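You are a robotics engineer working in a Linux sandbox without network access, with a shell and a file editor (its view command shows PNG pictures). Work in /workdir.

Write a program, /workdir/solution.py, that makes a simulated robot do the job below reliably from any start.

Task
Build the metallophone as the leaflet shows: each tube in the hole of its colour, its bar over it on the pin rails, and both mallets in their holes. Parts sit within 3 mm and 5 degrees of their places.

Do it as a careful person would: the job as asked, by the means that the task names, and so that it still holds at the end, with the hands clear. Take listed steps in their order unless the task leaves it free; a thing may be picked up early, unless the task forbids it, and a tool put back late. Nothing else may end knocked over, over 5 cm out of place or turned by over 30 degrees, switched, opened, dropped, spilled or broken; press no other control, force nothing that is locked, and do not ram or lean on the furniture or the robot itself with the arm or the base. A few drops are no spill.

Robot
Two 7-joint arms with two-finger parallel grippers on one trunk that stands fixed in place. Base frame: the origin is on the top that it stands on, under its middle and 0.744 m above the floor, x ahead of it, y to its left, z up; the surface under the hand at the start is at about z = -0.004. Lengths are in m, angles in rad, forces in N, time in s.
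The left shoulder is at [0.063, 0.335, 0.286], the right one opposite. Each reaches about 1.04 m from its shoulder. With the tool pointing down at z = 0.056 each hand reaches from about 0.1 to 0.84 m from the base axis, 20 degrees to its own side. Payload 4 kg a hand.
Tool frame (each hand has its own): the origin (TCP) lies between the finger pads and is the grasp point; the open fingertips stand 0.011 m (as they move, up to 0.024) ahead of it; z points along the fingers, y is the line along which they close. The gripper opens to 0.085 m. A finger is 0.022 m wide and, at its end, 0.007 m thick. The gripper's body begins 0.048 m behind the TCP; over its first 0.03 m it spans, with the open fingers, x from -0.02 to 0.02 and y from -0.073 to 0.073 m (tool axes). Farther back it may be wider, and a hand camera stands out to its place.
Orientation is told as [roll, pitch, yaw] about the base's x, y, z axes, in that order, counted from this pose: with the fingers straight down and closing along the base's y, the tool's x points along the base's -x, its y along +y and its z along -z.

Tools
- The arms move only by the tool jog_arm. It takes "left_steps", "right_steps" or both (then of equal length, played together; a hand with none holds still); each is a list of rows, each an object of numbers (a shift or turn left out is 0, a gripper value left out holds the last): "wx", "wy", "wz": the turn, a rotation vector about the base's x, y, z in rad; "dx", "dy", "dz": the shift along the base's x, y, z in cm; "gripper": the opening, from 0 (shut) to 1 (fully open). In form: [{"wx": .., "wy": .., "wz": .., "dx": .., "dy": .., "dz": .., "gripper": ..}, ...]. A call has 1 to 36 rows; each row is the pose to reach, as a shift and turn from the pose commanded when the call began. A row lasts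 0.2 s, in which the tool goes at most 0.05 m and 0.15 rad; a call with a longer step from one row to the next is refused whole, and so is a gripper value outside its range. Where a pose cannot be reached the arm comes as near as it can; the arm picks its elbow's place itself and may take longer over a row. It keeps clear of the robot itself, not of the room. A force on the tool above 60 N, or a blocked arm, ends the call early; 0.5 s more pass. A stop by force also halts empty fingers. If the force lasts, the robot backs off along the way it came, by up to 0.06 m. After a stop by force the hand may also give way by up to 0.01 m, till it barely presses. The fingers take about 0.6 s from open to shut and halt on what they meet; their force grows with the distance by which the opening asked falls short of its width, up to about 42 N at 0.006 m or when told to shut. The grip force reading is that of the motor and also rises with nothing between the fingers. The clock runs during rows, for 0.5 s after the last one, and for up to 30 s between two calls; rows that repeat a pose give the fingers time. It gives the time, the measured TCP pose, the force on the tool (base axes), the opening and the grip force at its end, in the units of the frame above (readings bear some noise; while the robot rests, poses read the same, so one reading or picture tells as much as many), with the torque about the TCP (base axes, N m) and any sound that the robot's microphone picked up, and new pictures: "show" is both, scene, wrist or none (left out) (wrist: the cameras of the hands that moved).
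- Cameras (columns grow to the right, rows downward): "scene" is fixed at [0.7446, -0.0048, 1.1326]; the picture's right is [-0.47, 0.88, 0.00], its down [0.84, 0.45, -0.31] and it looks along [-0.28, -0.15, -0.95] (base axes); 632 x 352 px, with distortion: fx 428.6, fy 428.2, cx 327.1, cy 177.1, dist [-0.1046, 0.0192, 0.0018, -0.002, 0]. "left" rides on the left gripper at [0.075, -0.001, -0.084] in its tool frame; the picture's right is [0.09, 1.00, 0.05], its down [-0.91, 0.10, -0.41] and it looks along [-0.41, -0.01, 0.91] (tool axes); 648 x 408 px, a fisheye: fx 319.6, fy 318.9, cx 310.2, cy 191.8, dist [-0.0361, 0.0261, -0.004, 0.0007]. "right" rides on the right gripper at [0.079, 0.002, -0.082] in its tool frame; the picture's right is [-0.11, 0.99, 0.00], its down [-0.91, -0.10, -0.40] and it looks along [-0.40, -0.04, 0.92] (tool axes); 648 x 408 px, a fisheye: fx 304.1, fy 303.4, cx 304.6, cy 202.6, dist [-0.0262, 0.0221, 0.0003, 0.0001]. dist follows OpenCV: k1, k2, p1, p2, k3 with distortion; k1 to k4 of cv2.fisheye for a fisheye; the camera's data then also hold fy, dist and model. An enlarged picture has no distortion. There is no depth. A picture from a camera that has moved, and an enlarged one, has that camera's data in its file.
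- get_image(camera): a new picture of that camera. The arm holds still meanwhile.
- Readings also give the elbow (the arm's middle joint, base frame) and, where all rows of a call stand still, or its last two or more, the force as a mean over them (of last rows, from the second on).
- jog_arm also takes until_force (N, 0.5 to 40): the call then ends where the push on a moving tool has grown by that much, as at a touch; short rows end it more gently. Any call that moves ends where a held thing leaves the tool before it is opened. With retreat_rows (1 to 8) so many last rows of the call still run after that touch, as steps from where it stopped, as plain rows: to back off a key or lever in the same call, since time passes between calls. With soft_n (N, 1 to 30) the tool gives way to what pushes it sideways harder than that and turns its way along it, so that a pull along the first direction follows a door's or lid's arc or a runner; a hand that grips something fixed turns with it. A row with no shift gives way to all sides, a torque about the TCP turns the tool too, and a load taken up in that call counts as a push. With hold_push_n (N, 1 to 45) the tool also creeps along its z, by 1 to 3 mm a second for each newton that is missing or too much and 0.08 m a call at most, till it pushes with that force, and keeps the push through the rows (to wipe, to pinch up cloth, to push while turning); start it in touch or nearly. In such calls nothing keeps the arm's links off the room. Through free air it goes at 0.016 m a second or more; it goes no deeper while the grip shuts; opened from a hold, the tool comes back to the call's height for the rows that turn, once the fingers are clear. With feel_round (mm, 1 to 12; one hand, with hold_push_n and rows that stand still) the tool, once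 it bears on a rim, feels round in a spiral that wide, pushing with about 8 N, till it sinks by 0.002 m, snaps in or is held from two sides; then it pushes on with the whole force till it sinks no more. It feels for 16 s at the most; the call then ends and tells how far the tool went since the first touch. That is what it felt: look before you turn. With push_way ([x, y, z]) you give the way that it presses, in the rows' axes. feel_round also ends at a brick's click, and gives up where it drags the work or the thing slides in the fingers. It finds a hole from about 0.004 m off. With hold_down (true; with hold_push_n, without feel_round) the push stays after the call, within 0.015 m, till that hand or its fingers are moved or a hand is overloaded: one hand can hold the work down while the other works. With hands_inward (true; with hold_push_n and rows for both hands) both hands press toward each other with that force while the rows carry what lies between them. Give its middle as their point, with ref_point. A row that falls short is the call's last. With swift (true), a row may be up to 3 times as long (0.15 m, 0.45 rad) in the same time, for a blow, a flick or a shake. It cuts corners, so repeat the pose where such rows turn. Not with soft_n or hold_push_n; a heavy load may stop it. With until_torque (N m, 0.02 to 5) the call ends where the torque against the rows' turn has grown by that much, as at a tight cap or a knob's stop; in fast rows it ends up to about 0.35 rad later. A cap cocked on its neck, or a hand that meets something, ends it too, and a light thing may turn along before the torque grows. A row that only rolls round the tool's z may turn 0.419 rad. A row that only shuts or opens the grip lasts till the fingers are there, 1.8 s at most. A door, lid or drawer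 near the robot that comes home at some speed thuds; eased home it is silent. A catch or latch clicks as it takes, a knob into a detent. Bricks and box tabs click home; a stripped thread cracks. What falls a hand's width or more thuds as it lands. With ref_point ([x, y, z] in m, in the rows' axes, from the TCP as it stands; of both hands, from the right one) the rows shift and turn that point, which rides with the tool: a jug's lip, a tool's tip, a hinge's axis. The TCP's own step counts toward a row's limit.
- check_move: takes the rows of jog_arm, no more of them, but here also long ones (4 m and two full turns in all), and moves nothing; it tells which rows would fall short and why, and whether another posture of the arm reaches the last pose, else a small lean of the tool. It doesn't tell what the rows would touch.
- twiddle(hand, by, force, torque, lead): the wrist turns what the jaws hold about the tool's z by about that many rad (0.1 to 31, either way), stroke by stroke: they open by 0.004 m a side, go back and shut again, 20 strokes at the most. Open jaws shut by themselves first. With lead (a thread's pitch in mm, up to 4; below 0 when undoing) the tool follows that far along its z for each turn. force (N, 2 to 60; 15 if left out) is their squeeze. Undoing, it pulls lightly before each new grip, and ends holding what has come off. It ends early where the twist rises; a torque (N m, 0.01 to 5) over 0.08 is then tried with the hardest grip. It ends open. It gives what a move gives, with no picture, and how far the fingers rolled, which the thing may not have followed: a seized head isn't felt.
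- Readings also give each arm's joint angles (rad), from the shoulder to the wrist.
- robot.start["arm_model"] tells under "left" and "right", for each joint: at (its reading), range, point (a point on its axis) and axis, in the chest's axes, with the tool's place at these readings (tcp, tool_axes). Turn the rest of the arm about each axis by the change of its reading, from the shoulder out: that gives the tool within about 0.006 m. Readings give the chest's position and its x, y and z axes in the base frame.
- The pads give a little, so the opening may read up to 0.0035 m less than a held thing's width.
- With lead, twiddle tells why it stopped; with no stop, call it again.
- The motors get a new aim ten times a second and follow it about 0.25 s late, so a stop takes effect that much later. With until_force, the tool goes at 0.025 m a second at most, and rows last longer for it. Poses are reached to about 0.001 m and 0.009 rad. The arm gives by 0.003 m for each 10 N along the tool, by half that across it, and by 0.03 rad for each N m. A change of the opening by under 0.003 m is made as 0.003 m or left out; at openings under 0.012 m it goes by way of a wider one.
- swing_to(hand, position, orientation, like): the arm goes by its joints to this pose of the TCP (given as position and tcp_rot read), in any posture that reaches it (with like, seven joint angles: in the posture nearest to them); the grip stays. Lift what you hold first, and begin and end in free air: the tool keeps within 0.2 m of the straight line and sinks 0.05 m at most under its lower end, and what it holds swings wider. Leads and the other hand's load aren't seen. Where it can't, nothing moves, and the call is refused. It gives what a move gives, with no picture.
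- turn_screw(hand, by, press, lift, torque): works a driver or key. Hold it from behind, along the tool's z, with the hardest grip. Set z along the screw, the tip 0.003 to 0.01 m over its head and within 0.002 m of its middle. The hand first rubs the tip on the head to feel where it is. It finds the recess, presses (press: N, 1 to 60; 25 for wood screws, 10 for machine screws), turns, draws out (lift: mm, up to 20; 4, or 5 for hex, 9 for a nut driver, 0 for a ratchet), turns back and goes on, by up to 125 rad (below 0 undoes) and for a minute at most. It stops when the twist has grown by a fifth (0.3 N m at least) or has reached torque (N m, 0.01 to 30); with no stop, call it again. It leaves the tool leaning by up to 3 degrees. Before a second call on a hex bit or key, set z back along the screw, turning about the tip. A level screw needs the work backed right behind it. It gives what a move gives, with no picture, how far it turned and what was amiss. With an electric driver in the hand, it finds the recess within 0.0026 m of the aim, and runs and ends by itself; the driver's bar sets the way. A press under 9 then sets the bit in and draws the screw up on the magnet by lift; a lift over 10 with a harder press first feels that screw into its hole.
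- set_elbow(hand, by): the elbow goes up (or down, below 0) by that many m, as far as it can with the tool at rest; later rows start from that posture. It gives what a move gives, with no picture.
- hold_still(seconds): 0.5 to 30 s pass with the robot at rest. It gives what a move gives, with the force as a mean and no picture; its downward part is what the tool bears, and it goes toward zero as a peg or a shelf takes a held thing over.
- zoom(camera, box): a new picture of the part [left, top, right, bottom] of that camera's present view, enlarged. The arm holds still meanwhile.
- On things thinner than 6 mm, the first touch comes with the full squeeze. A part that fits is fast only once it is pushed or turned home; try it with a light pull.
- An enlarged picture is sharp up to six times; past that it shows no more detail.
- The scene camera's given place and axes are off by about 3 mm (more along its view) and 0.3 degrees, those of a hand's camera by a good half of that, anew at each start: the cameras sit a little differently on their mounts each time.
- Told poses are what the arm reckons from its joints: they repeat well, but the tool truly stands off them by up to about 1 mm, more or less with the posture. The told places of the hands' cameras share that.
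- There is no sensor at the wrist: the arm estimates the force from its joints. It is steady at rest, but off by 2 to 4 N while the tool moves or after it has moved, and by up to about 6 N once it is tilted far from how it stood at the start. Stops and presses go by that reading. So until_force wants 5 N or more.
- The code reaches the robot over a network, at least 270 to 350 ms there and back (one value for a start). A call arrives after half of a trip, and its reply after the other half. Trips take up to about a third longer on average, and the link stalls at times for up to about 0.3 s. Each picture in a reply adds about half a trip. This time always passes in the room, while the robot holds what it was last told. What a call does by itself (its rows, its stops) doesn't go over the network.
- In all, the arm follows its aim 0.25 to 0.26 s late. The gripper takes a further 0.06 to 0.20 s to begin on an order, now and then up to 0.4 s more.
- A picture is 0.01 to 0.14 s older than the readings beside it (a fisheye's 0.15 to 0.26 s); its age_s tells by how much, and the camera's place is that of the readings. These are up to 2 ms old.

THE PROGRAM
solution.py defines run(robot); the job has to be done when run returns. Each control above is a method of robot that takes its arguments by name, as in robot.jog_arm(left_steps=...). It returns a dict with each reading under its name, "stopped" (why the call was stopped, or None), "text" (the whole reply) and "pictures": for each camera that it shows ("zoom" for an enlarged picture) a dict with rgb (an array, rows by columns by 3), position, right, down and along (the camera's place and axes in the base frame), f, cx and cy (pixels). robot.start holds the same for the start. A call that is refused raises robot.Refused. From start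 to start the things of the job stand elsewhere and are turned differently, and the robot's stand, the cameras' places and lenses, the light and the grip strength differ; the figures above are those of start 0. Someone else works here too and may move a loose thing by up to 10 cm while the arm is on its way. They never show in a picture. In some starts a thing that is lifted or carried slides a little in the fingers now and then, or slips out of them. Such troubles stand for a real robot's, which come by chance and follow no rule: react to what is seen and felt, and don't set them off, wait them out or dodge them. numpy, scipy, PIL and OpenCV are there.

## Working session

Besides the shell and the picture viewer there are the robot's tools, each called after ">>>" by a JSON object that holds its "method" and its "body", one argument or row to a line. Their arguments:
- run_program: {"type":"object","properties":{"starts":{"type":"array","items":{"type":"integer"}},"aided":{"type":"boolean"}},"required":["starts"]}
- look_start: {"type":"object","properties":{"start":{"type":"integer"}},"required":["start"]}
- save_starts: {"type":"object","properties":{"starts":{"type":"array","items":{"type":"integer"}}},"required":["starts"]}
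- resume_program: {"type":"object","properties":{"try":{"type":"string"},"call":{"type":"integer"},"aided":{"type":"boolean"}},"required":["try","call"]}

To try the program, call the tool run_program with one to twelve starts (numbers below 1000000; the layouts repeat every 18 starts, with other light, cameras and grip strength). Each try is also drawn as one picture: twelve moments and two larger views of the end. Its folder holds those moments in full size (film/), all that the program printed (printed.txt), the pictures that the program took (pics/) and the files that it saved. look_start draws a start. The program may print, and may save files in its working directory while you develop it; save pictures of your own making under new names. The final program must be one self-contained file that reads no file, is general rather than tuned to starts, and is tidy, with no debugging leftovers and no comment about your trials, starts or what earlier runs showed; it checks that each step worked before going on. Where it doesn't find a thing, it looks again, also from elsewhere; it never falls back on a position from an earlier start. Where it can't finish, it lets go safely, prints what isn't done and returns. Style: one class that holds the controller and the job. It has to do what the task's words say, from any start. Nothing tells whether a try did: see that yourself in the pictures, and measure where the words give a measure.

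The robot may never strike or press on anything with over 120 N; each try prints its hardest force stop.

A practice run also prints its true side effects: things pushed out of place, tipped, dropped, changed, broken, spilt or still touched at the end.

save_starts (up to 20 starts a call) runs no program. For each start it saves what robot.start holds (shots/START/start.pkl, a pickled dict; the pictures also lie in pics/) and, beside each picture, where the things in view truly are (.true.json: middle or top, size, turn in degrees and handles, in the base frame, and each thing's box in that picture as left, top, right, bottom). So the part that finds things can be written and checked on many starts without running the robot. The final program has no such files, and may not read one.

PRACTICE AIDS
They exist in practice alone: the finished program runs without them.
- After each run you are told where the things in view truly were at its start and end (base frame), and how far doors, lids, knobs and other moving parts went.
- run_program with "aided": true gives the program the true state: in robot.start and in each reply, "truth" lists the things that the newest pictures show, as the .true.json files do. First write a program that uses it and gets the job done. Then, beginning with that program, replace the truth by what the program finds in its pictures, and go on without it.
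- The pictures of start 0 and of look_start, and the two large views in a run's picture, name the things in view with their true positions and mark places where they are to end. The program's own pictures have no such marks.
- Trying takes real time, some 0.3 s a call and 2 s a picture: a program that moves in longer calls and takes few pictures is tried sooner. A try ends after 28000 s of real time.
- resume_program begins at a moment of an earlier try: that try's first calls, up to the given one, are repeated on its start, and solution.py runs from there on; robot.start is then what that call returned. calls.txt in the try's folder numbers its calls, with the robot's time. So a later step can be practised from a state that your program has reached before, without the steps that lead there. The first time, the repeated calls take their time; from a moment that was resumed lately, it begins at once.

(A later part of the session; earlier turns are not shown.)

```bash
cd /workdir; cat src/f_arms.py
```

```text
# ---------------------------------------------------------------- the controller and the job

class Mishap(Exception):
    """A step did not go as it should."""


def require(condition, trouble):
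    if not condition:
        raise Mishap(trouble)


def other_than(hand):
    return HANDS[hand == "left"]


class MetallophoneBuilder:
    def __init__(self, robot):
        self.robot = robot
        self.readings = dict(robot.start)
        self.aim = {hand: self.tool(hand) for hand in HANDS}
        self.arms = {hand: self.measure_arm(hand) for hand in HANDS}
        lenses = [make_view(picture, name) for name, picture in robot.start["pictures"].items()]
        self.cameras = {lens.camera: Record(lens=lens, error=np.eye(4), balance=np.full(3, lens.gain, np.float32))
                        for lens in lenses}
        for hand in HANDS:
            self.cameras[hand].mount = inv(self.tool(hand)) @ self.cameras[hand].lens.told
            self.arms[other_than(hand)].neighbour = self.parked_arm(hand)
        self.pole = [lathe([(0.03, 0.1), (0.03, 1.0)], (-0.004, 0))], np.eye(4)
        trunk = [lathe([(0.054, -0.01), (0.054, 0.05)]), block(0.085, 0.029, 0.05, 0.125, (-0.035, 0))]
        trunk += [lathe([(0.055, -0.01), (0.055, 0.33)], arm.shoulder[:2]) for arm in self.arms.values()]
        self.size, self.table = 1.0, 0.0
        self.frame = self.leaflet = self.work_area = None
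        self.parts, self.ground, self.furniture = [], [], [(trunk, np.eye(4)), self.pole]
        self.held, self.unreached = None, []

    # ------------------------------------------------------------ the arms

    def ask(self, control, **arguments):
        """Use one of the robot's controls and keep its readings. Gives the reply, or None if it was refused."""
        try:
            reply = getattr(self.robot, control)(**arguments)
        except self.robot.Refused:
            return None
        self.readings.update(reply)
        return reply

    def measure_arm(self, hand):
        model = self.robot.start["arm_model"][hand]
        joints = np.array(model["point"]) + self.readings["chest position"]
        return Record(shoulder=np.r_[joints[0, :2], joints[1, 2]], upper=norm(joints[3] - joints[1]),
                      fore=norm(joints[5] - joints[3]), wrist=norm(np.subtract(model["tcp"], model["point"][5])),
                      first_sense=np.sign(model["axis"][0][2]),
                      last_sense=-np.sign(np.dot(model["axis"][6], model["tool_axes"][2])))

    def tool(self, hand):
        return tool_pose(self.readings[hand + "_position"], self.readings[hand + "_tcp_rot"])

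    def opening(self, hand):
        return self.readings[hand + "_gripper_width"]

    def posture(self, hand, tool):
        """The arm with its elbow up: how far it stretches, how its wrist bends, and its last joint's twist."""
        arm = self.arms[hand]
        wrist = tool[:3, 3] - arm.wrist * tool[:3, 2]
        stretch, out = norm(wrist - arm.shoulder), unit(wrist - arm.shoulder)
        ahead = min((stretch ** 2 + arm.upper ** 2 - arm.fore ** 2) / (2 * stretch), arm.upper)
        elbow = arm.shoulder + ahead * out + np.sqrt(arm.upper ** 2 - ahead ** 2) * unit(UP - out[2] * out)
        x, y, z = unit(wrist - elbow) @ tool[:3, :3]
        return Record(stretch=stretch, elbow=elbow, wrist=wrist, bend=np.arccos(z), twist=np.arctan2(y, x))

    def arm_spheres(self, hand, elbow, wrist):
        centres = np.vstack([np.linspace(self.arms[hand].shoulder, elbow, 10), np.linspace(elbow, wrist, 8)])
        return np.c_[centres, np.full(len(centres), 0.048)]

    def twist(self, hand):
        return self.arms[hand].last_sense * self.readings[hand + "_joint angles"][6]

    def within_reach(self, hand, tool, spare=0.0):
        """The pose, shifted on the level as far as the arm's length and its wrist's bend need."""
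        arm = self.arms[hand]
        out = tool[:3, 3] - arm.wrist * tool[:3, 2] - arm.shoulder
        level, height = out * [1, 1, 0], out[2]
        least, most = (side_of(bound, height) for bound in np.add(STRETCH, [spare, -spare]))
        slope = np.sin(BEND - np.arccos(tool[:3, 2] @ unit(level)) - 0.05)
        climb = arm.fore * min(slope, height / (arm.upper + arm.fore))
        most = min(most, side_of(arm.fore, climb) + side_of(arm.upper, height - climb))
        return nudge(tool, unit(level) * np.clip(norm(level), max(least, 0.17), most) - level)

    def rows(self, hand, poses):
        """The poses as rows for the arm; their turns run on smoothly past half a turn."""
        rows, last = [], np.zeros(3)
        for pose in poses:
            shift, turn = gap(self.aim[hand], pose)
            last = min((turn, turn - 2 * np.pi * unit(turn)), key=lambda same: norm(same - last))
            rows.append(dict(zip(("dx", "dy", "dz", "wx", "wy", "wz"), np.r_[100 * shift, last].tolist())))
        return rows

    def move(self, hand, poses, opening=None, step=ROW_SHIFT, rest=0, **stops):
        """Go through the poses in straight lines and then stand for some rows. False if it was stopped."""
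        path, last = [], self.aim[hand]
        for pose in poses:
            shift, turn = gap(last, pose)
            count = int(max(norm(shift) / step, norm(turn) / ROW_TURN)) + 1
            path += [nudge(last, shift * share, turn * share) for share in np.arange(1, count + 1) / count]
            last = pose
        path += [last] * rest
        for first in range(0, len(path), ROWS_A_CALL):
            some = path[first:first + ROWS_A_CALL]
            rows = self.rows(hand, some)
            if opening is not None:
                rows[0]["gripper"] = min(opening / FULL_OPENING, 1.0)
            reply = self.ask("jog_arm", **{hand + "_steps": rows}, **stops)
            shift, turn = gap(some[-1], self.tool(hand))
            if not reply or reply["stopped"] or norm(shift) > (0.007 if stops else 0.004) or norm(turn) > 0.03:
                self.aim[hand] = self.tool(hand)
                return False
            self.aim[hand] = some[-1] if stops else nudge(some[-1], shift / 4, turn / 4)
        return True

    def set_fingers(self, hand, opening):
        return self.move(hand, [], opening, rest=1)

    def raise_elbow(self, hand):
        """Keep the arm's links high above the things on the table."""
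        wanted = self.posture(hand, self.tool(hand)).elbow - self.readings[hand + "_elbow"]
        if norm(wanted) > 0.07 and wanted[2] > 0.012:
            self.ask("set_elbow", hand=hand, by=float(wanted[2]))

    def swing(self, hand, goal):
        """Go to a pose by the joints, into the posture in which all links lie in one upright plane."""
        arm, posture = self.arms[hand], self.posture(hand, goal)
        out = unit((posture.wrist - arm.shoulder) * [1, 1, 0])
        upper, fore = unit(posture.elbow - arm.shoulder), unit(posture.wrist - posture.elbow)
        joints = np.array([arm.first_sense * bearing(out), np.arcsin(upper @ out), 0, np.arccos(upper @ fore), 0,
                           posture.bend, arm.last_sense * posture.twist])
        if abs(joints - self.readings[hand + "_joint angles"]).max() > 0.4:
            self.ask("swing_to", hand=hand, position=goal[:3, 3].tolist(), orientation=tool_angles(goal).tolist(),
                     like=joints.tolist())
            self.aim[hand] = self.tool(hand)

    def parking_pose(self, hand):
        """High up at the arm's own side, out of the other arm's way."""
        shoulder = self.arms[hand].shoulder
        aside = 0.55 * np.sign(shoulder[1])
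        spot = shoulder * [1, 1, 0] + [BERTH * np.cos(aside), BERTH * np.sin(aside), OVERHEAD + 0.04]
        return tool_pose(spot, (0, 0, aside + np.pi + np.clip(self.twist(hand), -2.4, 2.4)))

    def parked_arm(self, hand):
        """The body that a parked arm is for the other one."""
        tool, shoulder = self.parking_pose(hand), self.arms[hand].shoulder
        elbow = self.posture(hand, tool).elbow + UP * 0.05
        upper = solid(np.vstack([circle(0.06, shoulder), circle(0.06, elbow)]))
        return [lathe([(0.06, 0), (0.06, shoulder[2])], shoulder[:2]), upper,
                lathe([(0.1, tool[2, 3] - 0.02), (0.1, elbow[2])], tool[:2, 3])], np.eye(4)

    def bodies(self, *without, built=(True, False)):
        """The known things; built picks the frame with what sits on it, the others, or both."""
        things = [(self.frame, True), (self.leaflet, False), *((part, part.seated) for part in self.parts)]
        return [(thing.shape.solids, thing.pose) for thing, on_frame in things if on_frame in built
                and all(thing is not one for one in (None, *without)) and thing.pose is not None]

    def arm_room(self, hand, tools, without=None):
        """The free room round the arm's links at each pose of the tool."""
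        postures = [self.posture(hand, tool) for tool in tools]
        links = np.array([self.arm_spheres(hand, posture.elbow, posture.wrist) for posture in postures])
        bodies = self.bodies(without) + [self.pole, self.arms[hand].neighbour]
        return clearance(links[..., :3], links[..., 3], bodies).min(1)

    def room(self, hand, tools, opening, part=None, grip=None):
        """The free room round the arm, the hand and the part in its grip, at each pose."""
        load = carry(inv(grip), part.skin) if part else ()
        bodies = self.bodies(part) + self.furniture + self.ground + [self.arms[hand].neighbour]
        return np.minimum(hand_room(tools, opening, bodies, load), self.arm_room(hand, tools, part))

    def sweep(self, hand, start, twist, goal):
        """Places on the level, and angles, that lead the tool round its shoulder. The wrist turns the free way.

        Close to the shoulder the tool mainly goes in or out, for a turn there would wind up the arm.
        """
        first, last = tool_angles(start), tool_angles(goal)
        outs = np.array([start, goal])[:, :2, 3] - self.arms[hand].shoulder[:2]
        radii, (begin, end) = norm(outs, axis=1), bearing(outs)
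        spin = self.posture(hand, goal).twist - twist + end - begin
        last[2] += 2 * np.pi * round((first[2] + spin - last[2]) / (2 * np.pi))
        count = int(max((np.ptp(radii) + abs(end - begin) * 0.7) / 0.02, norm(last - first) / 0.065)) + 2
        angles = np.linspace(begin, end, count)
        berth = np.minimum(radii[0] + 0.5 * abs(angles - begin), radii[1] + 0.5 * abs(angles - end))
        radii = np.maximum(np.linspace(*radii, count), np.minimum(berth, BERTH))
        places = self.arms[hand].shoulder[:2] + np.c_[np.cos(angles), np.sin(angles)] * radii[:, None]
        return list(zip(places, np.linspace(first, last, count)))

    def route(self, hand, start, twist, goal, opening, part=None, grip=None):
        """Poses that lead up, across and down to the goal, as low as is safe; None if there is no such way."""
        across, best = self.sweep(hand, start, twist, goal), None
        lowest = max(start[2, 3], goal[2, 3], 0 if self.ground else OVERHEAD)
        ends = self.room(hand, [start, goal], opening, part, grip)
        for height in np.arange(lowest, max(lowest, OVERHEAD) + 0.13, 0.03):
            climbs = [[nudge(end, UP * rise) for rise in np.arange(0, height - end[2, 3], 0.02)]
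                      for end in (start, goal)]
            path = climbs[0] + [tool_pose((*at, height), angles) for at, angles in across] + climbs[1][::-1]
            path = [start, *(self.within_reach(hand, pose) for pose in path[1:-1]), goal]
            places = np.array(path)[:, :3, 3]
            wanted = np.min([np.full(len(path), 0.015), *(free - 0.002 + 0.05 * norm(places - at, axis=1)
                                                          for free, at in zip(ends, places[[0, -1]]))], 0)
            spare = (self.room(hand, path, opening, part, grip) - wanted).min()
            if best is None or spare > best[0] + 0.001 or spare >= 0:
                best = spare, path
            if spare >= 0:
                break
        return best[1] if best[0] > -0.012 else None

    def reaches(self, hand, path):
        """Whether the robot, by its own word, can follow these poses."""
        some = path[::-(len(path) // ROWS_A_CALL + 1)][::-1]
        reply = self.ask("check_move", **{hand + "_steps": self.rows(hand, some)})
        if reply and "every row is in reach" not in reply["text"]: print('   !! check', reply["text"][:400])#DEV
        return not reply or "every row is in reach" in reply["text"]

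    def travel(self, hand, goal, opening=None, onward=()):
        """Take the hand, with what it holds, to a pose in free air from which it can reach some onward poses."""
        load = (self.held.part, self.held.grip) if self.held and self.held.hand == hand else ()
        path = self.route(hand, self.aim[hand], self.twist(hand), goal, opening or self.opening(hand), *load)
        if not path: print('   !! no route')#DEV
        path = path and thinned(path, ROW_SHIFT, ROW_TURN)
        if not (path and self.reaches(hand, [*path, *onward]) and self.move(hand, path, opening, rest=2)):
            return False
        self.raise_elbow(hand)
        return True

    def park(self, hand):
        """Wait high up at the arm's own side, out of the other arm's way. Gives whether the hand got there."""
        goal = self.parking_pose(hand)
        spot = goal[:3, 3]
        if norm(self.tool(hand)[:3, 3] - spot) > 0.03:
            if not self.travel(hand, goal):
                self.move(hand, [self.within_reach(hand, nudge(self.aim[hand], UP * rise))
                                 for rise in np.linspace(0, spot[2] - self.aim[hand][2, 3], 10)])
            if self.tool(hand)[2, 3] > OVERHEAD:
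                self.swing(hand, goal)
        return norm(self.tool(hand)[:3, 3] - spot) < 0.03

    # ------------------------------------------------------------ the cameras

    def camera_now(self, name):
        camera = self.cameras[name]
        told = self.tool(name) @ camera.mount if name in HANDS else camera.lens.told
        return Record(**{**vars(camera.lens), "pose": told @ camera.error})

    def look(self, name, points=None):
        """A new picture, enlarged on some points if any are given, with the robot masked out."""
        if points is None:
            picture = self.robot.get_image(camera=name)["pictures"][name]
        else:
            lens = self.camera_now(name)
            limit = np.array(lens.mask.shape[::-1])
            pixels = project(lens, points)
            pixels = pixels[pixels[:, 0] > -999].clip(0, limit) if pixels.max() > -999 else limit[None] / 2
            low, high = (pixels.min(0) - 12).clip(0, limit - 40), (pixels.max(0) + 12).clip(40, limit)
            picture = self.robot.zoom(camera=name, box=[int(edge) for edge in (*low, *high)])["pictures"]["zoom"]
        view = self.corrected(make_view(picture, name))
        view.call = len(self.robot.log) - 1#DEV
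        for hand in HANDS:
            tool, spheres = self.tool(hand), gripper_spheres(self.opening(hand))
            if hand == name:
                spheres = spheres[spheres[:, 2] > -0.09]
            spheres = np.c_[carry(tool, spheres[:, :3]), spheres[:, 3] * 1.25 + 0.0015]
            if hand != name:
                links = self.arm_spheres(hand, self.readings[hand + "_elbow"], self.posture(hand, tool).wrist)
                spheres = np.vstack([spheres, links]) + [0, 0, 0, 0.008]
            mask_out(view, spheres)
        return view

    def corrected(self, view):
        camera = self.cameras[view.camera]
        view.pose, view.balance = view.told @ camera.error, camera.balance / view.gain
        return view

    def overview(self):
        for hand in HANDS:
            self.park(hand)
        return self.look("scene")

    def look_down_on(self, hand, target, twist, height=OVERHEAD, lean=0.0):
        """Take the hand's camera to where it sees the target from above, or as near as the arm comes."""
        out = target - self.arms[hand].shoulder
        tool = tool_pose(np.r_[target[:2], height], (0, -lean, np.arctan2(out[1], out[0]) + np.pi + twist))
        camera = tool @ self.cameras[hand].mount
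        ray = camera[:3, :3] @ [0, -0.15, 1]
        tool[:3, 3] += target - camera[:3, 3] - ray * (target[2] - camera[2, 3]) / ray[2]
        tool[0, 3] = max(tool[0, 3], 0.2 + 0.3 * max(tool[0, 2], 0))
        self.park(other_than(hand))
        return self.travel(hand, self.within_reach(hand, tool, 0.025), FULL_OPENING)
```

```bash
cd /workdir; cat src/g_survey.py
```

```text
    # ------------------------------------------------------------ finding the things

    @staticmethod
    def ring_colours(views, shape, pose):
        colours = np.hstack([colours_at(view, shape, pose).reshape(8, -1, 3) for view in views])
        return np.ma.median(np.ma.masked_invalid(colours), 1).filled(0)

    def frame_in(self, view):
        """Search one picture for the frame. Gives the score, pose and size of the best match."""
        best = (-1, None, None)
        for size in (0.94, 0.98, 1.02, 1.06):
            shape = frame_shape(size)
            rings = Record(**{**vars(shape), "drawn": []})
            rows = search([view], rings, (place((0.45, 0, 0)), 0.35, 0.5), [FRAME_HEIGHT * size - 0.005],
                          yaws=np.arange(0, np.pi, 0.04), count=2)
            for (_, row), holes_off, flip in product(rows, range(-2, 3), (0, np.pi)):
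                pose = row @ place((holes_off * HOLE_PITCH * size, 0, 0), (0, 0, flip))
                score, pose = best_of([view], shape, pose, slides(0.003, 0.0015, 0.02, 0.01), slack=0.002)
                seen = self.ring_colours([view], shape, pose)
                score = (score + np.mean([likeness(*pair) for pair in zip(seen, COLOURS.values())])) / 2
                if score > best[0]:
                    best = (score, pose, size)
        return best

    def find_frame(self):
        """Look for the frame with a hand's camera: where the fixed camera suggests, then elsewhere."""
        suggested = self.frame_in(self.overview())[1][:3, 3]
        for spot in (suggested, *lattice([0.45], [-0.15, 0.15, -0.4, 0.4], [FRAME_HEIGHT])):
            hand = self.hands_near(spot)[0]
            self.look_down_on(hand, spot, np.clip(self.twist(hand), -2.3, 2.3))
            score, pose, size = self.frame_in(self.look(hand))
            print('frame',hand,score,pose[:3,3],size)#DEV
            if score > 0.42:
                self.size, self.frame = size, Record(shape=frame_shape(size), pose=pose)
                return True
        return False

    def shift_frame(self, pose):
        for part in self.parts:
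            if part.seated:
                part.pose = pose @ inv(self.frame.pose) @ part.pose
        self.frame.pose = pose

    def level_frame(self):
        """The frame's pose without the small errors of height and tilt that the last picture left in it."""
        pose = self.frame.pose
        return place((*pose[:2, 3], self.table + FRAME_HEIGHT * self.size), UP * bearing(pose[:3, 0]))

    def assembly(self, parts):
        """The frame, the rim of its top face and some of the parts that sit on it, as one shape."""
        shape = self.frame.shape
        seated = [solid(carry(part.seat, one.points)) for part in parts for one in part.shape.drawn]
        return make_shape(1, shape.drawn + seated, shape.marks + [shape.drawn[0].points[4:]])

    def follow_frame(self, views):
        """Find the frame, with what sits on it, after it may have been moved."""
        whole = self.assembly([part for part in self.parts if part.seated and part.kind != "mallet"])
        guesses = [old := self.level_frame()]
        for rise in (0, 0.015):
            (_, pose), = search(views, whole, (old, 0.14, 0.14), [old[2, 3] + rise], yaws=spread(0.7, 0.02), count=1)
            guesses.append(best_of(views, whole, nudge(pose, -UP * rise), slides(0.012, 0.002, 0.02, 0.01),
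                                   slack=0.002, spacing=0.008)[1])
        poses = [fit(views, whole, guess, LEVEL, reach=0.003, spacing=0.003) for guess in guesses]
        score, pose = max(((agreement(views, whole, [pose])[0], pose) for pose in poses), key=first_item)
        self.note('!! follow', score, gap(old, pose))#DEV
        if score > 0.3:
            self.shift_frame(pose)

    def hands_near(self, spot):
        return sorted(HANDS, key=lambda hand: norm(self.arms[hand].shoulder - spot))

    def fly_over(self, closely=False):
        """Pictures of the whole table from both hands and the fixed camera, and enlarged ones of the frame."""
        wide, close = [], []
        middle = self.frame.pose[:3, 3]
        ends = carry(self.frame.pose, np.array([[0.33, 0, -0.08], [-0.33, 0, -0.08]]))
        corners = carry(self.frame.pose, self.frame.shape.drawn[0].points)
        for hand in self.hands_near(middle):
            end, way = ends[np.argmax(ends[:, 1] * self.arms[hand].shoulder[1])], np.sign(self.twist(hand))
            for target, twist, lean in ((end, 2.3, 0), (middle, 2.3, 0.4), (middle, 0.8, -0.3), (end, -0.6, 0),
                                        (middle, -0.8, 0), (middle, -2.3, 0)):
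                self.look_down_on(hand, target, way * twist, lean=lean)
                wide.append(self.look(hand))
                if closely:
                    close.append(self.look(hand, corners))
        wide.append(self.overview())
        return wide, close + [self.look("scene", corners)] if closely else []

    def calibrate(self, views):
        """Work out the frame's pose and size, and how the cameras truly sit, from views of the frame."""
        shape, rough = self.frame.shape, self.frame.pose
        spots = lattice(HOLES_X, [-0.05, 0.05], [0]) * self.size
        sightings = []
        for view in map(self.corrected, views):
            _, pose = best_of([view], shape, rough, slides(0.014, 0.002, 0.01, 0.01, 0.012), slack=0.002, spacing=0.008)
            pose = fit([view], shape, pose, np.diag([0.005] * 3 + [0.004, 0.004, 0.02]), reach=0.0025)
            print(view.camera,agreement([view], shape, [pose]),pose[:3,3]-rough[:3,3])#DEV
            if agreement([view], shape, [pose])[0] > 0.4:
                shown = in_sight(view, carry(pose, spots))
                sightings.append((view, spots[shown], carry(inv(view.pose) @ pose, spots[shown])))

        def unpacked(unknowns):
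            errors = {name: place(*(six.reshape(2, 3) * MOUNT_ERRORS[name in HANDS]))
                      for name, six in zip(self.cameras, unknowns[5:].reshape(-1, 6))}
            return nudge(rough, unknowns[:3] / 1000, UP * unknowns[3] / 1000), 1 + unknowns[4] / 1000, errors

        def misses(unknowns):
            pose, growth, errors = unpacked(unknowns)
            out = [unknowns[5:]]
            for view, points, seen in sightings:
                expected = carry(inv(view.told @ errors[view.camera]) @ pose, points * growth)
                out.append((unit(expected) * norm(seen, axis=1)[:, None] - seen).ravel() / 0.0008)
            return np.concatenate(out)

        pose, growth, errors = unpacked(least_squares(misses, np.zeros(5 + 6 * len(self.cameras)), loss="soft_l1").x)
        self.size *= growth
        self.frame = Record(shape=frame_shape(self.size), pose=pose)
        self.table = pose[2, 3] - FRAME_HEIGHT * self.size
        for name, camera in self.cameras.items():
            camera.error = errors[name]
        return all(sum(view.camera == hand for view, _, _ in sightings) >= 3 for hand in HANDS)

    def balance_colours(self, views):
        """Take each camera's colour cast from the rings on the frame."""
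        for name, camera in self.cameras.items():
            own = [self.corrected(view) for view in views if view.camera == name]
            seen = self.ring_colours(own, self.frame.shape, self.frame.pose)
            if seen.any(1).all():
                camera.balance *= np.mean(list(COLOURS.values()), 0) / seen.mean(0)
        for view in views:
            self.corrected(view)

    def find_leaflet(self, views):
        """The leaflet is the tallest thing to keep clear of. Any straight edge behind the frame may be its foot."""
        edge = make_shape(1, [], [rectangle(0.2, 0.0005)], level=0.002)
        behind = (self.frame.pose @ place((0, 0.22, 0)), 0.7, 0.2)
        edges = search(views, edge, behind, [self.table], yaws=spread(0.6, 0.02), others=self.bodies(), count=16)
        along, tried = lattice(spread(0.12, 0.006), spread(0.004, 0.004), [0]), []
        for (_, foot), size in product(edges, 1 + spread(0.12, 0.02)):
            changes = np.pad(along @ foot[:3, :3].T, ((0, 0), (0, 3)))
            tried.append((*best_of(views, leaflet_shape(size), foot, changes, slack=0.003, spacing=0.03), size))
        best = 0.3
        for _, pose, size in sorted(tried, key=lambda one: -one[0])[:6]:
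            shape = leaflet_shape(size)
            pose = fit(views, shape, pose, LEVEL, reach=0.006, spacing=0.01)
            score = agreement(views, shape, [pose], self.bodies(self.leaflet), 0.001, 0.01)[0]
            if score > best:
                best, self.leaflet = score, Record(shape=shape, pose=pose)
        if self.leaflet: print('leaflet',best,self.leaflet.shape.level/.13,(inv(self.frame.pose)@self.leaflet.pose)[:3,3],gap(self.frame.pose,self.leaflet.pose)[1])#DEV

    def evidence(self, views, part, pose):
        """How well the pictures show the part at a pose, by its edges and its colour (0 to 1)."""
        others, alike, weight = self.bodies(part), 0.0, 1.0
        rivals = COLOURS.values() if part.colour in COLOURS.values() else [part.colour]
        for view in views:
            colours = colours_at(view, part.shape, pose, others)
            colours = colours[np.isfinite(colours[:, 0])]
            if len(colours):
                trust = len(colours) * sharpness(view, pose)
                own, *each = (likeness(np.median(colours, 0), colour) for colour in (part.colour, *rivals))
                alike, weight = alike + trust * own * own / max(each), weight + trust
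        edges = completeness(views, part.shape, pose, 2 if part.round else 0, others)
        self.dbg=(round(edges,2),round(alike/weight,2))#DEV
        return np.cbrt(edges ** 2 * alike / weight)

    def sightings(self, views, part, rest, area, floors=(0,), count=4):
        """Poses, well apart, at which the part may rest in an area, on the table or so high over it.

        Of a fallen mallet only the head is searched for; its shaft is left pointing up.
        """
        shape, attitude, kept = part.shape, nudge(rest, -rest[:3, 3]), []
        if part.kind == "mallet" and rest[2, 2] < 0.9:
            shape, attitude = shape.head, place(turn=(np.pi, 0, 0))
        upright, radius = abs(attitude[2, 2]) > 0.9, norm(carry(attitude, part.skin)[:, :2], axis=1).max()
        yaws = [0] if part.round and upright else np.arange(0, np.pi * (2 - upright), 0.005 / radius)
        for _, pose in search(views, shape, area, np.add(floors, self.table + rest[2, 3]), part.colour,
                              attitude, yaws, self.bodies(part), 3 * count):
            if all(norm(gap(pose, other)[0][:2]) > 0.015 for other in kept) and self.plausibility(part, pose) > 0.02:
                kept.append(pose)
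        return kept[:count]

    def plausibility(self, part, pose):
        """From 1 down to 0 as the part would sink into the table or another thing, save into the frame's holes."""
        core = np.vstack([part.core, part.shape.solids[0].points])
        core, radii = carry(pose, core), -clearance(core, 0, [(part.shape.solids, np.eye(4))])
        frame, *others = [(solids[:1], at) for solids, at in self.bodies(part)] + self.ground[:1]
        holes = carry(self.frame.pose, np.mean(self.frame.shape.marks, 1))
        outside = norm(core[:, None, :2] - holes[:, :2], axis=2).min(1) > 0.013 * self.size
        depth = min(*clearance(core, radii, others), *clearance(core, radii, [frame])[outside], 0)
        return 1 / (1 + (depth / 0.004) ** 6)

    def find_parts(self, views):
        """Share out what the pictures show among the laid-out parts, so that no two claim the same thing."""
        found, spots, claims = [], [], {}
        for row, part in enumerate(self.parts):
            for pose in self.sightings(views, part, part.laid_out, (self.frame.pose, 0.65, 0.35)):
                pose = fit(views, part.shape, pose, LEVEL, self.bodies(), 0.003, 0.002)
                found.append((self.evidence(views, part, pose), row, letter_upright(views, part, pose)))
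        for score, row, pose in sorted(found, key=lambda one: -one[0]):
            core = carry(pose, self.parts[row].skin * 0.6)
            if score > FAINT and clearance(core, 0, self.bodies()).min() > 0:
                same = [spot for spot, body in enumerate(spots) if clearance(core, 0, [body]).min() < 0]
                claims.setdefault((row, same[0] if same else len(spots)), (score, pose))
                spots += [] if same else [(self.parts[row].shape.solids, pose)]
        scores = np.zeros((len(self.parts), len(spots)))
        for cell, (score, _) in claims.items():
            scores[cell] = score
        self.scores=scores#DEV
        for cell in zip(*linear_sum_assignment(-scores ** 3)):
            if cell in claims:
                self.parts[cell[0]].score, self.parts[cell[0]].pose = claims[cell]
        print('   found', [round(float(p.score),2) for p in self.parts])#DEV

    def settle(self, views, part, guess):
        """The evidence and the pose of a part that lies anyhow, about as guessed or pointing another way."""
        def detail(view):
            return sharpness(view, guess) * len(outline(view, part.shape, guess, others, 0.01)[0])

        middle, others = carry(guess, part.skin).mean(0), self.bodies(part)
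        sharpest, guesses, found = sorted(views, key=detail, reverse=True), [guess], []
        if part.kind == "mallet" and guess[2, 2] < 0.7:
            guesses.append(follow_shaft(sharpest[:8], part.shape, guess[:3, 3], others))
        elif abs(guess[2, 2]) < 0.7:
            guesses.append(place(middle, UP * np.pi) @ place(-middle) @ guess)
        for pose in guesses:
            _, pose = explore(sharpest[:5], part.shape, pose, in_axes(pose, part.unrest), others)
            sunk = self.table - carry(pose, part.shape.solids[0].points)[:, 2].min()
            if sunk > 0.002:
                pose = fit(sharpest[:5], part.shape, nudge(pose, UP * sunk), LEVEL, others)
            found.append((self.evidence(views, part, pose) * self.plausibility(part, pose), pose))
        score, pose = max(found, key=first_item)
        return score, letter_upright(views, part, pose)

    def relocate(self, views, part):
        """Search the pictures for a part that fell or was moved: first near its last place, at later tries all over."""
        frame, near = self.level_frame(), part.last_seen is not None and part.searches < 3
        table = (place((*part.last_seen[:2], 0)), 0.35, 0.35) if near else (frame, 0.8, 0.5)
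        levels = ((table, [0]), ((frame, 0.2, 0.1), FRAME_HEIGHT * self.size + np.arange(0, 0.04, 0.008)),
                  (table, [0.006, 0.012, 0.018, 0.025]))
        rounds = [(part.laid_out, table)] * (part.kind in ("bar", "mallet"))
        rounds += [(rest, *level) for level in levels for rest in part.rests]
        best = (FAINT, part.pose)
        for guesses in chain((self.sightings(views, part, *where) for where in rounds), [self.free_seats(part)]):
            for guess in guesses:
                score, pose = self.settle(views, part, guess)
                doubts = sum(norm(pose[:3, 3] - spot) < 0.008 for spot in part.doubted)
                print('   maybe %.2f' % score, [float(x) for x in self.dbg], doubts, pose[:3, 3].round(3), pose[2, 2].round(2))#DEV
                best = max(best, (score * 0.8 ** doubts, pose), key=first_item)
            if best[0] > CLEAR:
                break
        part.score, part.pose = best
        print('   found', part.name, round(part.score, 2), None if part.pose is None else (part.pose[:3, 3], part.pose[2, :3]))#DEV

    def look_around(self):
        """Look the whole table over again, and find what has been moved or is lost."""
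        views, _ = self.fly_over()
        for middle in lattice([-0.5, 0, 0.5], [-0.17, 0.1, 0.37], [-FRAME_HEIGHT]):
            views.append(self.look("scene", carry(self.frame.pose, rectangle(0.25, 0.135, middle))))
        self.keep('around', views)#DEV
        self.follow_frame(views)
        for part in sorted((part for part in self.parts if not part.seated), key=lambda part: part.pose is None):
            if part.pose is not None:
                if self.evidence(views, part, part.pose) > 0.85 * part.score:
                    continue
                part.last_seen = part.pose[:3, 3]
                score, pose = self.settle(views, part, part.pose)
                self.note('moved? ' + part.name, score, gap(part.pose, pose))#DEV
                if score > SURE:
                    part.score, part.pose, part.disturbed = score, pose, True
                    continue
            part.disturbed = True
            self.relocate(views, part)

    def close_ups(self, parts):
        """Enlarged pictures of some parts from three sides."""
        spots = np.vstack([carry(part.pose, part.skin) for part in parts])
        middle, views = spots.mean(0), []
        hand = self.hands_near(middle)[0]
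        for twist in np.array([2.0, 0.0, -2.0]) * np.sign(self.twist(hand)):
            self.look_down_on(hand, middle, twist)
            views.append(self.look(hand, np.vstack([spots, circle(0.08, middle)])))
        return views

    def examine(self, part):
        """Make sure from close by what a disturbed part is and how it lies; it may even have fallen into its seat."""
        views = self.close_ups([part])
        self.keep('examine ' + part.name, views); old = part.pose#DEV
        score, part.pose = self.settle(views, part, part.pose)
        self.note('examine', score, gap(old, part.pose)); self.show(views[-1], 'examine')#DEV
        self.confirm(part, score > SURE, "what was taken for it is something else")
        self.judge(views, part, SURE)

    @staticmethod
    def confirm(part, condition, trouble):
        """Unless the condition holds, the part is not as it was thought to be, and has to be looked for."""
        if not condition:
            part.last_seen, part.pose = part.pose[:3, 3], None
            part.doubted.append(part.last_seen)
            raise Mishap(trouble)

    def furnish(self):
        """The table, the racks under the bars, the block that holds the mallets, and the area that the kit takes up."""
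        found = [part for part in self.parts if part.pose is not None]
        bars = [part.pose for part in found if part.kind == "bar"]
        heads = [part.pose[:2, 3] for part in found if part.kind == "mallet"]
        rack = [block(0.07, 0.04, 0, 0.005)]
        rack += [block(0.025, 0.04, 0, RACK_HEIGHT * self.size, (x, 0)) for x in (-0.046, 0.046)]
        self.ground = [([block(2, 2, -0.1, 0)], place(UP * self.table))]
        self.ground += [(rack, nudge(pose, UP * (self.table - pose[2, 3]))) for pose in bars]
        if heads:
            stand = place((*np.mean(heads, 0), self.table), UP * bearing(heads[-1] - heads[0]))
            self.furniture.append(([block(0.06, 0.031, 0, 0.042 * self.size)], stand))
        corners = np.vstack([carry(pose, solids[0].points) for solids, pose in self.bodies(self.leaflet)]) * [1, 1, 0]
        self.work_area = [solid(np.vstack([corners - UP, corners + UP]))], np.eye(4)

    def survey(self):
        """Find the frame, calibrate the cameras on it and find all other things. Gives whether that worked."""
        if not self.find_frame():
            return False
        wide, close = self.fly_over(closely=True)
        if not all(self.calibrate(close) for _ in range(2)):
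            return False
        self.balance_colours(wide)
        self.find_leaflet(wide)
        self.parts = make_parts(self.size)
        self.find_parts(wide)
        self.furnish()
        return True
```

```bash
cd /workdir; cat src/h_plan.py; cat src/z_tail.py; cat dev/smoke.py
```

```text
    # ------------------------------------------------------------ planning

    def strain(self, hand, tool, rise):
        """How awkward a pose, and the one that far above it, are for the arm; infinite beyond its limits."""
        spare = np.array([[(posture.stretch - STRETCH[0]) / 0.04, (STRETCH[1] - posture.stretch) / 0.02,
                           (2.9 - abs(posture.twist)) / 0.7, (2.0 - posture.bend) / 0.15, (posture.bend - 0.3) / 0.3]
                          for posture in (self.posture(hand, tool), self.posture(hand, nudge(tool, UP * rise)))]).min(0)
        if spare.min() < 0 or any(hand == other and np.allclose(tool, pose, atol=0.12) and
                                  norm(gap(tool, pose)[0]) < 0.02 for other, pose in self.unreached):
            return np.inf
        lean = np.arccos(min(-tool[2, 2], 1))
        return max(lean, 3 * lean - 1.6) + ((1 - spare).clip(0) ** 2).sum()

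    def crowding(self, grasp, part, bodies):
        """How tight the way straight down to a grasp is; infinite where the hand or the arm would touch."""
        column = [nudge(grasp.tool, UP * rise) for rise in np.arange(0, 0.125, 0.012)]
        free = min(hand_room(column, grasp.opening, bodies + self.furniture + [self.arms[grasp.hand].neighbour]).min(),
                   self.arm_room(grasp.hand, [grasp.tool, nudge(grasp.tool, UP * 0.25)], part).min() / 2)
        return np.inf if free < 0.0025 else 0.7 * max(1 - free / 0.014, 0) ** 2

    def grasps(self, part):
        """Costs and ways to take the part as it lies; if need be less deep, off centre or less open."""
        options = []
        for hold, hand in product(part.shape.holds, HANDS):
            beside = [([one], part.pose) for one in part.shape.solids[hold.beside]]
            for deepest, roll in approaches(part, hold):
                cost = self.strain(hand, deepest, HOVER) + 2 * roll + 14 * abs(hold.at[0]) + 0.2 * hold.spare
                cost += 0.02 * abs(self.posture(hand, deepest).twist - self.twist(hand))
                for aside, shy in CONCESSIONS if cost < np.inf else ():
                    tool = deepest @ place((aside, 0, -shy))
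                    if not beside or hand_room([tool], hold.width, beside)[0] > 0.0005:
                        options += [(cost + 120 * shy + 300 * abs(aside) + risk,
                                     Record(hand=hand, part=part, tool=tool, grip=grip_on(part, tool), width=hold.width,
                                            opening=min(hold.width + play, FULL_OPENING)))
                                    for play, risk in ((0.01 + 0.008 * roll, 0), (0.005, 2))]
        return options

    def free_seats(self, part):
        """The part's seats that no other part has taken."""
        taken = [other.pose[:3, 3] for other in self.parts if other.seated and other is not part]
        seats = [self.frame.pose @ seat for seat in part.seats]
        return [seat for seat in seats if all(norm(seat[:3, 3] - at) > 0.008 for at in taken)]

    def release_poses(self, grasp, spots):
        """Tool poses that put a grasped part at one of some spots, or else in a seat, and if they turn it round."""
        goals = np.array(spots or self.free_seats(grasp.part))
        tools = goals[:, None] @ turns_about_z(24 if grasp.part.round else 2) @ grasp.grip
        upright = tools[..., 2, 2] < -np.cos(STEEPEST_LEAN)
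        return list(zip(tools[upright], np.nonzero(upright)[1] > 0))

    def releases(self, grasp, spots=()):
        """Ways to let go of a grasped part at one of some spots, or else in a seat, cheapest first."""
        def surcharge(release):
            heights = np.arange(0, (0.004 if spots else part.shape.drop) + 0.0005, 0.001)
            under = self.bodies(part, built=[True]) + self.ground
            clear = hand_room([nudge(release.tool, UP * height) for height in heights], release.opening, under) > 0.001
            if not clear[-1]:
                return np.inf
            release.drop = heights[len(clear) - np.argmin(np.r_[clear[::-1], False])]
            return 40 * release.drop + self.crowding(release, part, self.bodies(part, built=[False]))

        hand, part, options, eye = grasp.hand, grasp.part, [], self.camera_now("scene").pose[:3, 3]
        for tool, turned in self.release_poses(grasp, spots):
            cost = self.strain(hand, tool, part.shape.entry + 0.015) + (1.5 if part.letter and turned else 0)
            cost += 0.03 * abs(self.posture(hand, tool).twist - self.twist(hand)) if self.held else 0
            cost += 2 * max(tool[:3, 2] @ unit((tool[:3, 3] - eye) * [1, 1, 0]), 0) * (part.kind == "mallet")
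            options.append((cost, Record(hand=hand, tool=tool, opening=min(grasp.width + 0.006, FULL_OPENING))))
        return cheapest_first(options, surcharge)

    def plans(self, part, spots=(), patience=None):
        """Grasps that serve to take the part and to put it at one of some spots, or else in a seat, cheapest first.

        A fallen tube is never seated at once, for the fingers would hold it too loosely.
        With patience, only so many of the easiest grasps are looked into.
        """
        def surcharge(grasp):
            on_table, on_rack = (hand_room([grasp.tool], grasp.opening, low)[0] < 0.0008
                                 for low in (self.ground[:1], self.ground))
            cost = np.inf if on_table else 4 * on_rack + self.crowding(grasp, part, self.bodies(part))
            if cost < np.inf:
                more, grasp.release = next(self.releases(grasp, spots), (np.inf, None))
                cost += more
            return cost

        options = self.grasps(part) if spots or part.kind != "tube" or part.pose[2, 2] > 0.9 else []
        options = (option for option in sorted(options, key=first_item) if self.release_poses(option[1], spots))
        return cheapest_first(list(islice(options, patience)), surcharge)

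    def effort(self, part):
        return np.inf if part.seated or part.pose is None else next((cost for cost, _ in self.plans(part)), np.inf)

    def free_spots(self, part, rest):
        """Poses, well apart, in which the part could rest on the table among the other things, the roomiest first.

        What rolls is kept far from the table's front edge.
        """
        front = -0.13 if part.round else -0.27
        places = carry(self.frame.pose, lattice(spread(0.5, 0.03), np.arange(front, 0.28, 0.03), [0]))
        places[:, 2] = self.table + 0.005
        places = places[clearance(places, 0, [self.work_area]) < 0]
        yaws = [0] if part.round and rest[2, 2] > 0.9 else bearing(self.frame.pose[:3, 0]) + np.arange(8) * np.pi / 4
        poses = [place((*at[:2], self.table), UP * yaw) @ rest for at, yaw in product(places, yaws)]
        floors = np.array([carry(pose, part.skin) for pose in poses]) * [1, 1, 0] + UP * (self.table + 0.005)
        obstacles, spots = self.bodies(part) + self.furniture + self.ground[1:], []
        room = clearance(np.hstack([floors, floors + UP * 0.09]), 0, obstacles, 0.08).min(1)
        room *= clearance(floors, 0, [self.work_area], 0.08).max(1) < 0.04
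        for apart, index in product((0.08, 0.04), np.argsort(-room)[:(room > 0.015).sum()]):
            if len(spots) < 60 and all(norm(gap(poses[index], spot), axis=1) @ [1, 0.05] > apart for spot in spots):
                spots.append(poses[index])
        return spots

    def stopovers(self, part, rest, onward=()):
        """Free spots on the table from which the part could go on to one of the onward spots, or else to a seat.

        A rail may also be let go on one of its lower edges, from where it tips upright.
        """
        here, spots = part.pose, []
        for spot in self.free_spots(part, rest):
            part.pose, nearby = spot, sum(norm(gap(spot, other)[0]) < 0.15 for other in spots)
            if nearby < (20 if part.kind == "rail" else 3) and cheapest(self.plans(part, onward, patience=200)):
                spots.append(spot)
        part.pose = here
        rolls = (-0.4, 0.4) if part.kind == "rail" else ()
        return spots + [spot @ place(UP * 0.0024, (roll, 0, 0)) for spot in spots for roll in rolls]

    def first_with_routes(self, plans):
        """The cheapest of some plans for which there is a way to the part, and on from there."""
        for _, grasp in islice(plans, 60):
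            hand, over, twist = grasp.hand, nudge(grasp.tool, UP * HOVER), self.posture(grasp.hand, grasp.tool).twist
            goal = nudge(grasp.release.tool, UP * (grasp.part.shape.entry + 0.015))
            if (self.route(hand, self.aim[hand], self.twist(hand), over, grasp.opening)
                    and self.route(hand, over, twist, goal, grasp.width, grasp.part, grasp.grip)):
                return grasp
        return None

    def choose_grasp(self, part):
        """A grasp that seats the part, else one that lays it out for that, else one that moves it into the open."""
        grasp, spots = self.first_with_routes(self.plans(part)), []
        for rest in (part.rests[0], part.rests[-1]):
            if not grasp:
                spots = self.stopovers(part, rest, spots)
                grasp = self.first_with_routes(self.plans(part, spots))
        return grasp and Record(**vars(grasp), spots=spots)



def run(robot):
    MetallophoneBuilder(robot).build()
# smoke.py RUN START [old]: replay a recorded try through the present code
from ov import *
import sol,io,contextlib
MetallophoneBuilder.show=MetallophoneBuilder.keep=MetallophoneBuilder.note=lambda*a:0
if len(sys.argv)>3: sol.PARTS_A_STEP=(8,2,8,2)
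r=Replay(rundir(int(sys.argv[1]),int(sys.argv[2])));s=io.StringIO()
try:
    with contextlib.redirect_stdout(s): sol.run(r)
except Done as e: print(e)
print(r.at,len(r.log),s.getvalue().split('\n')[-2])
```

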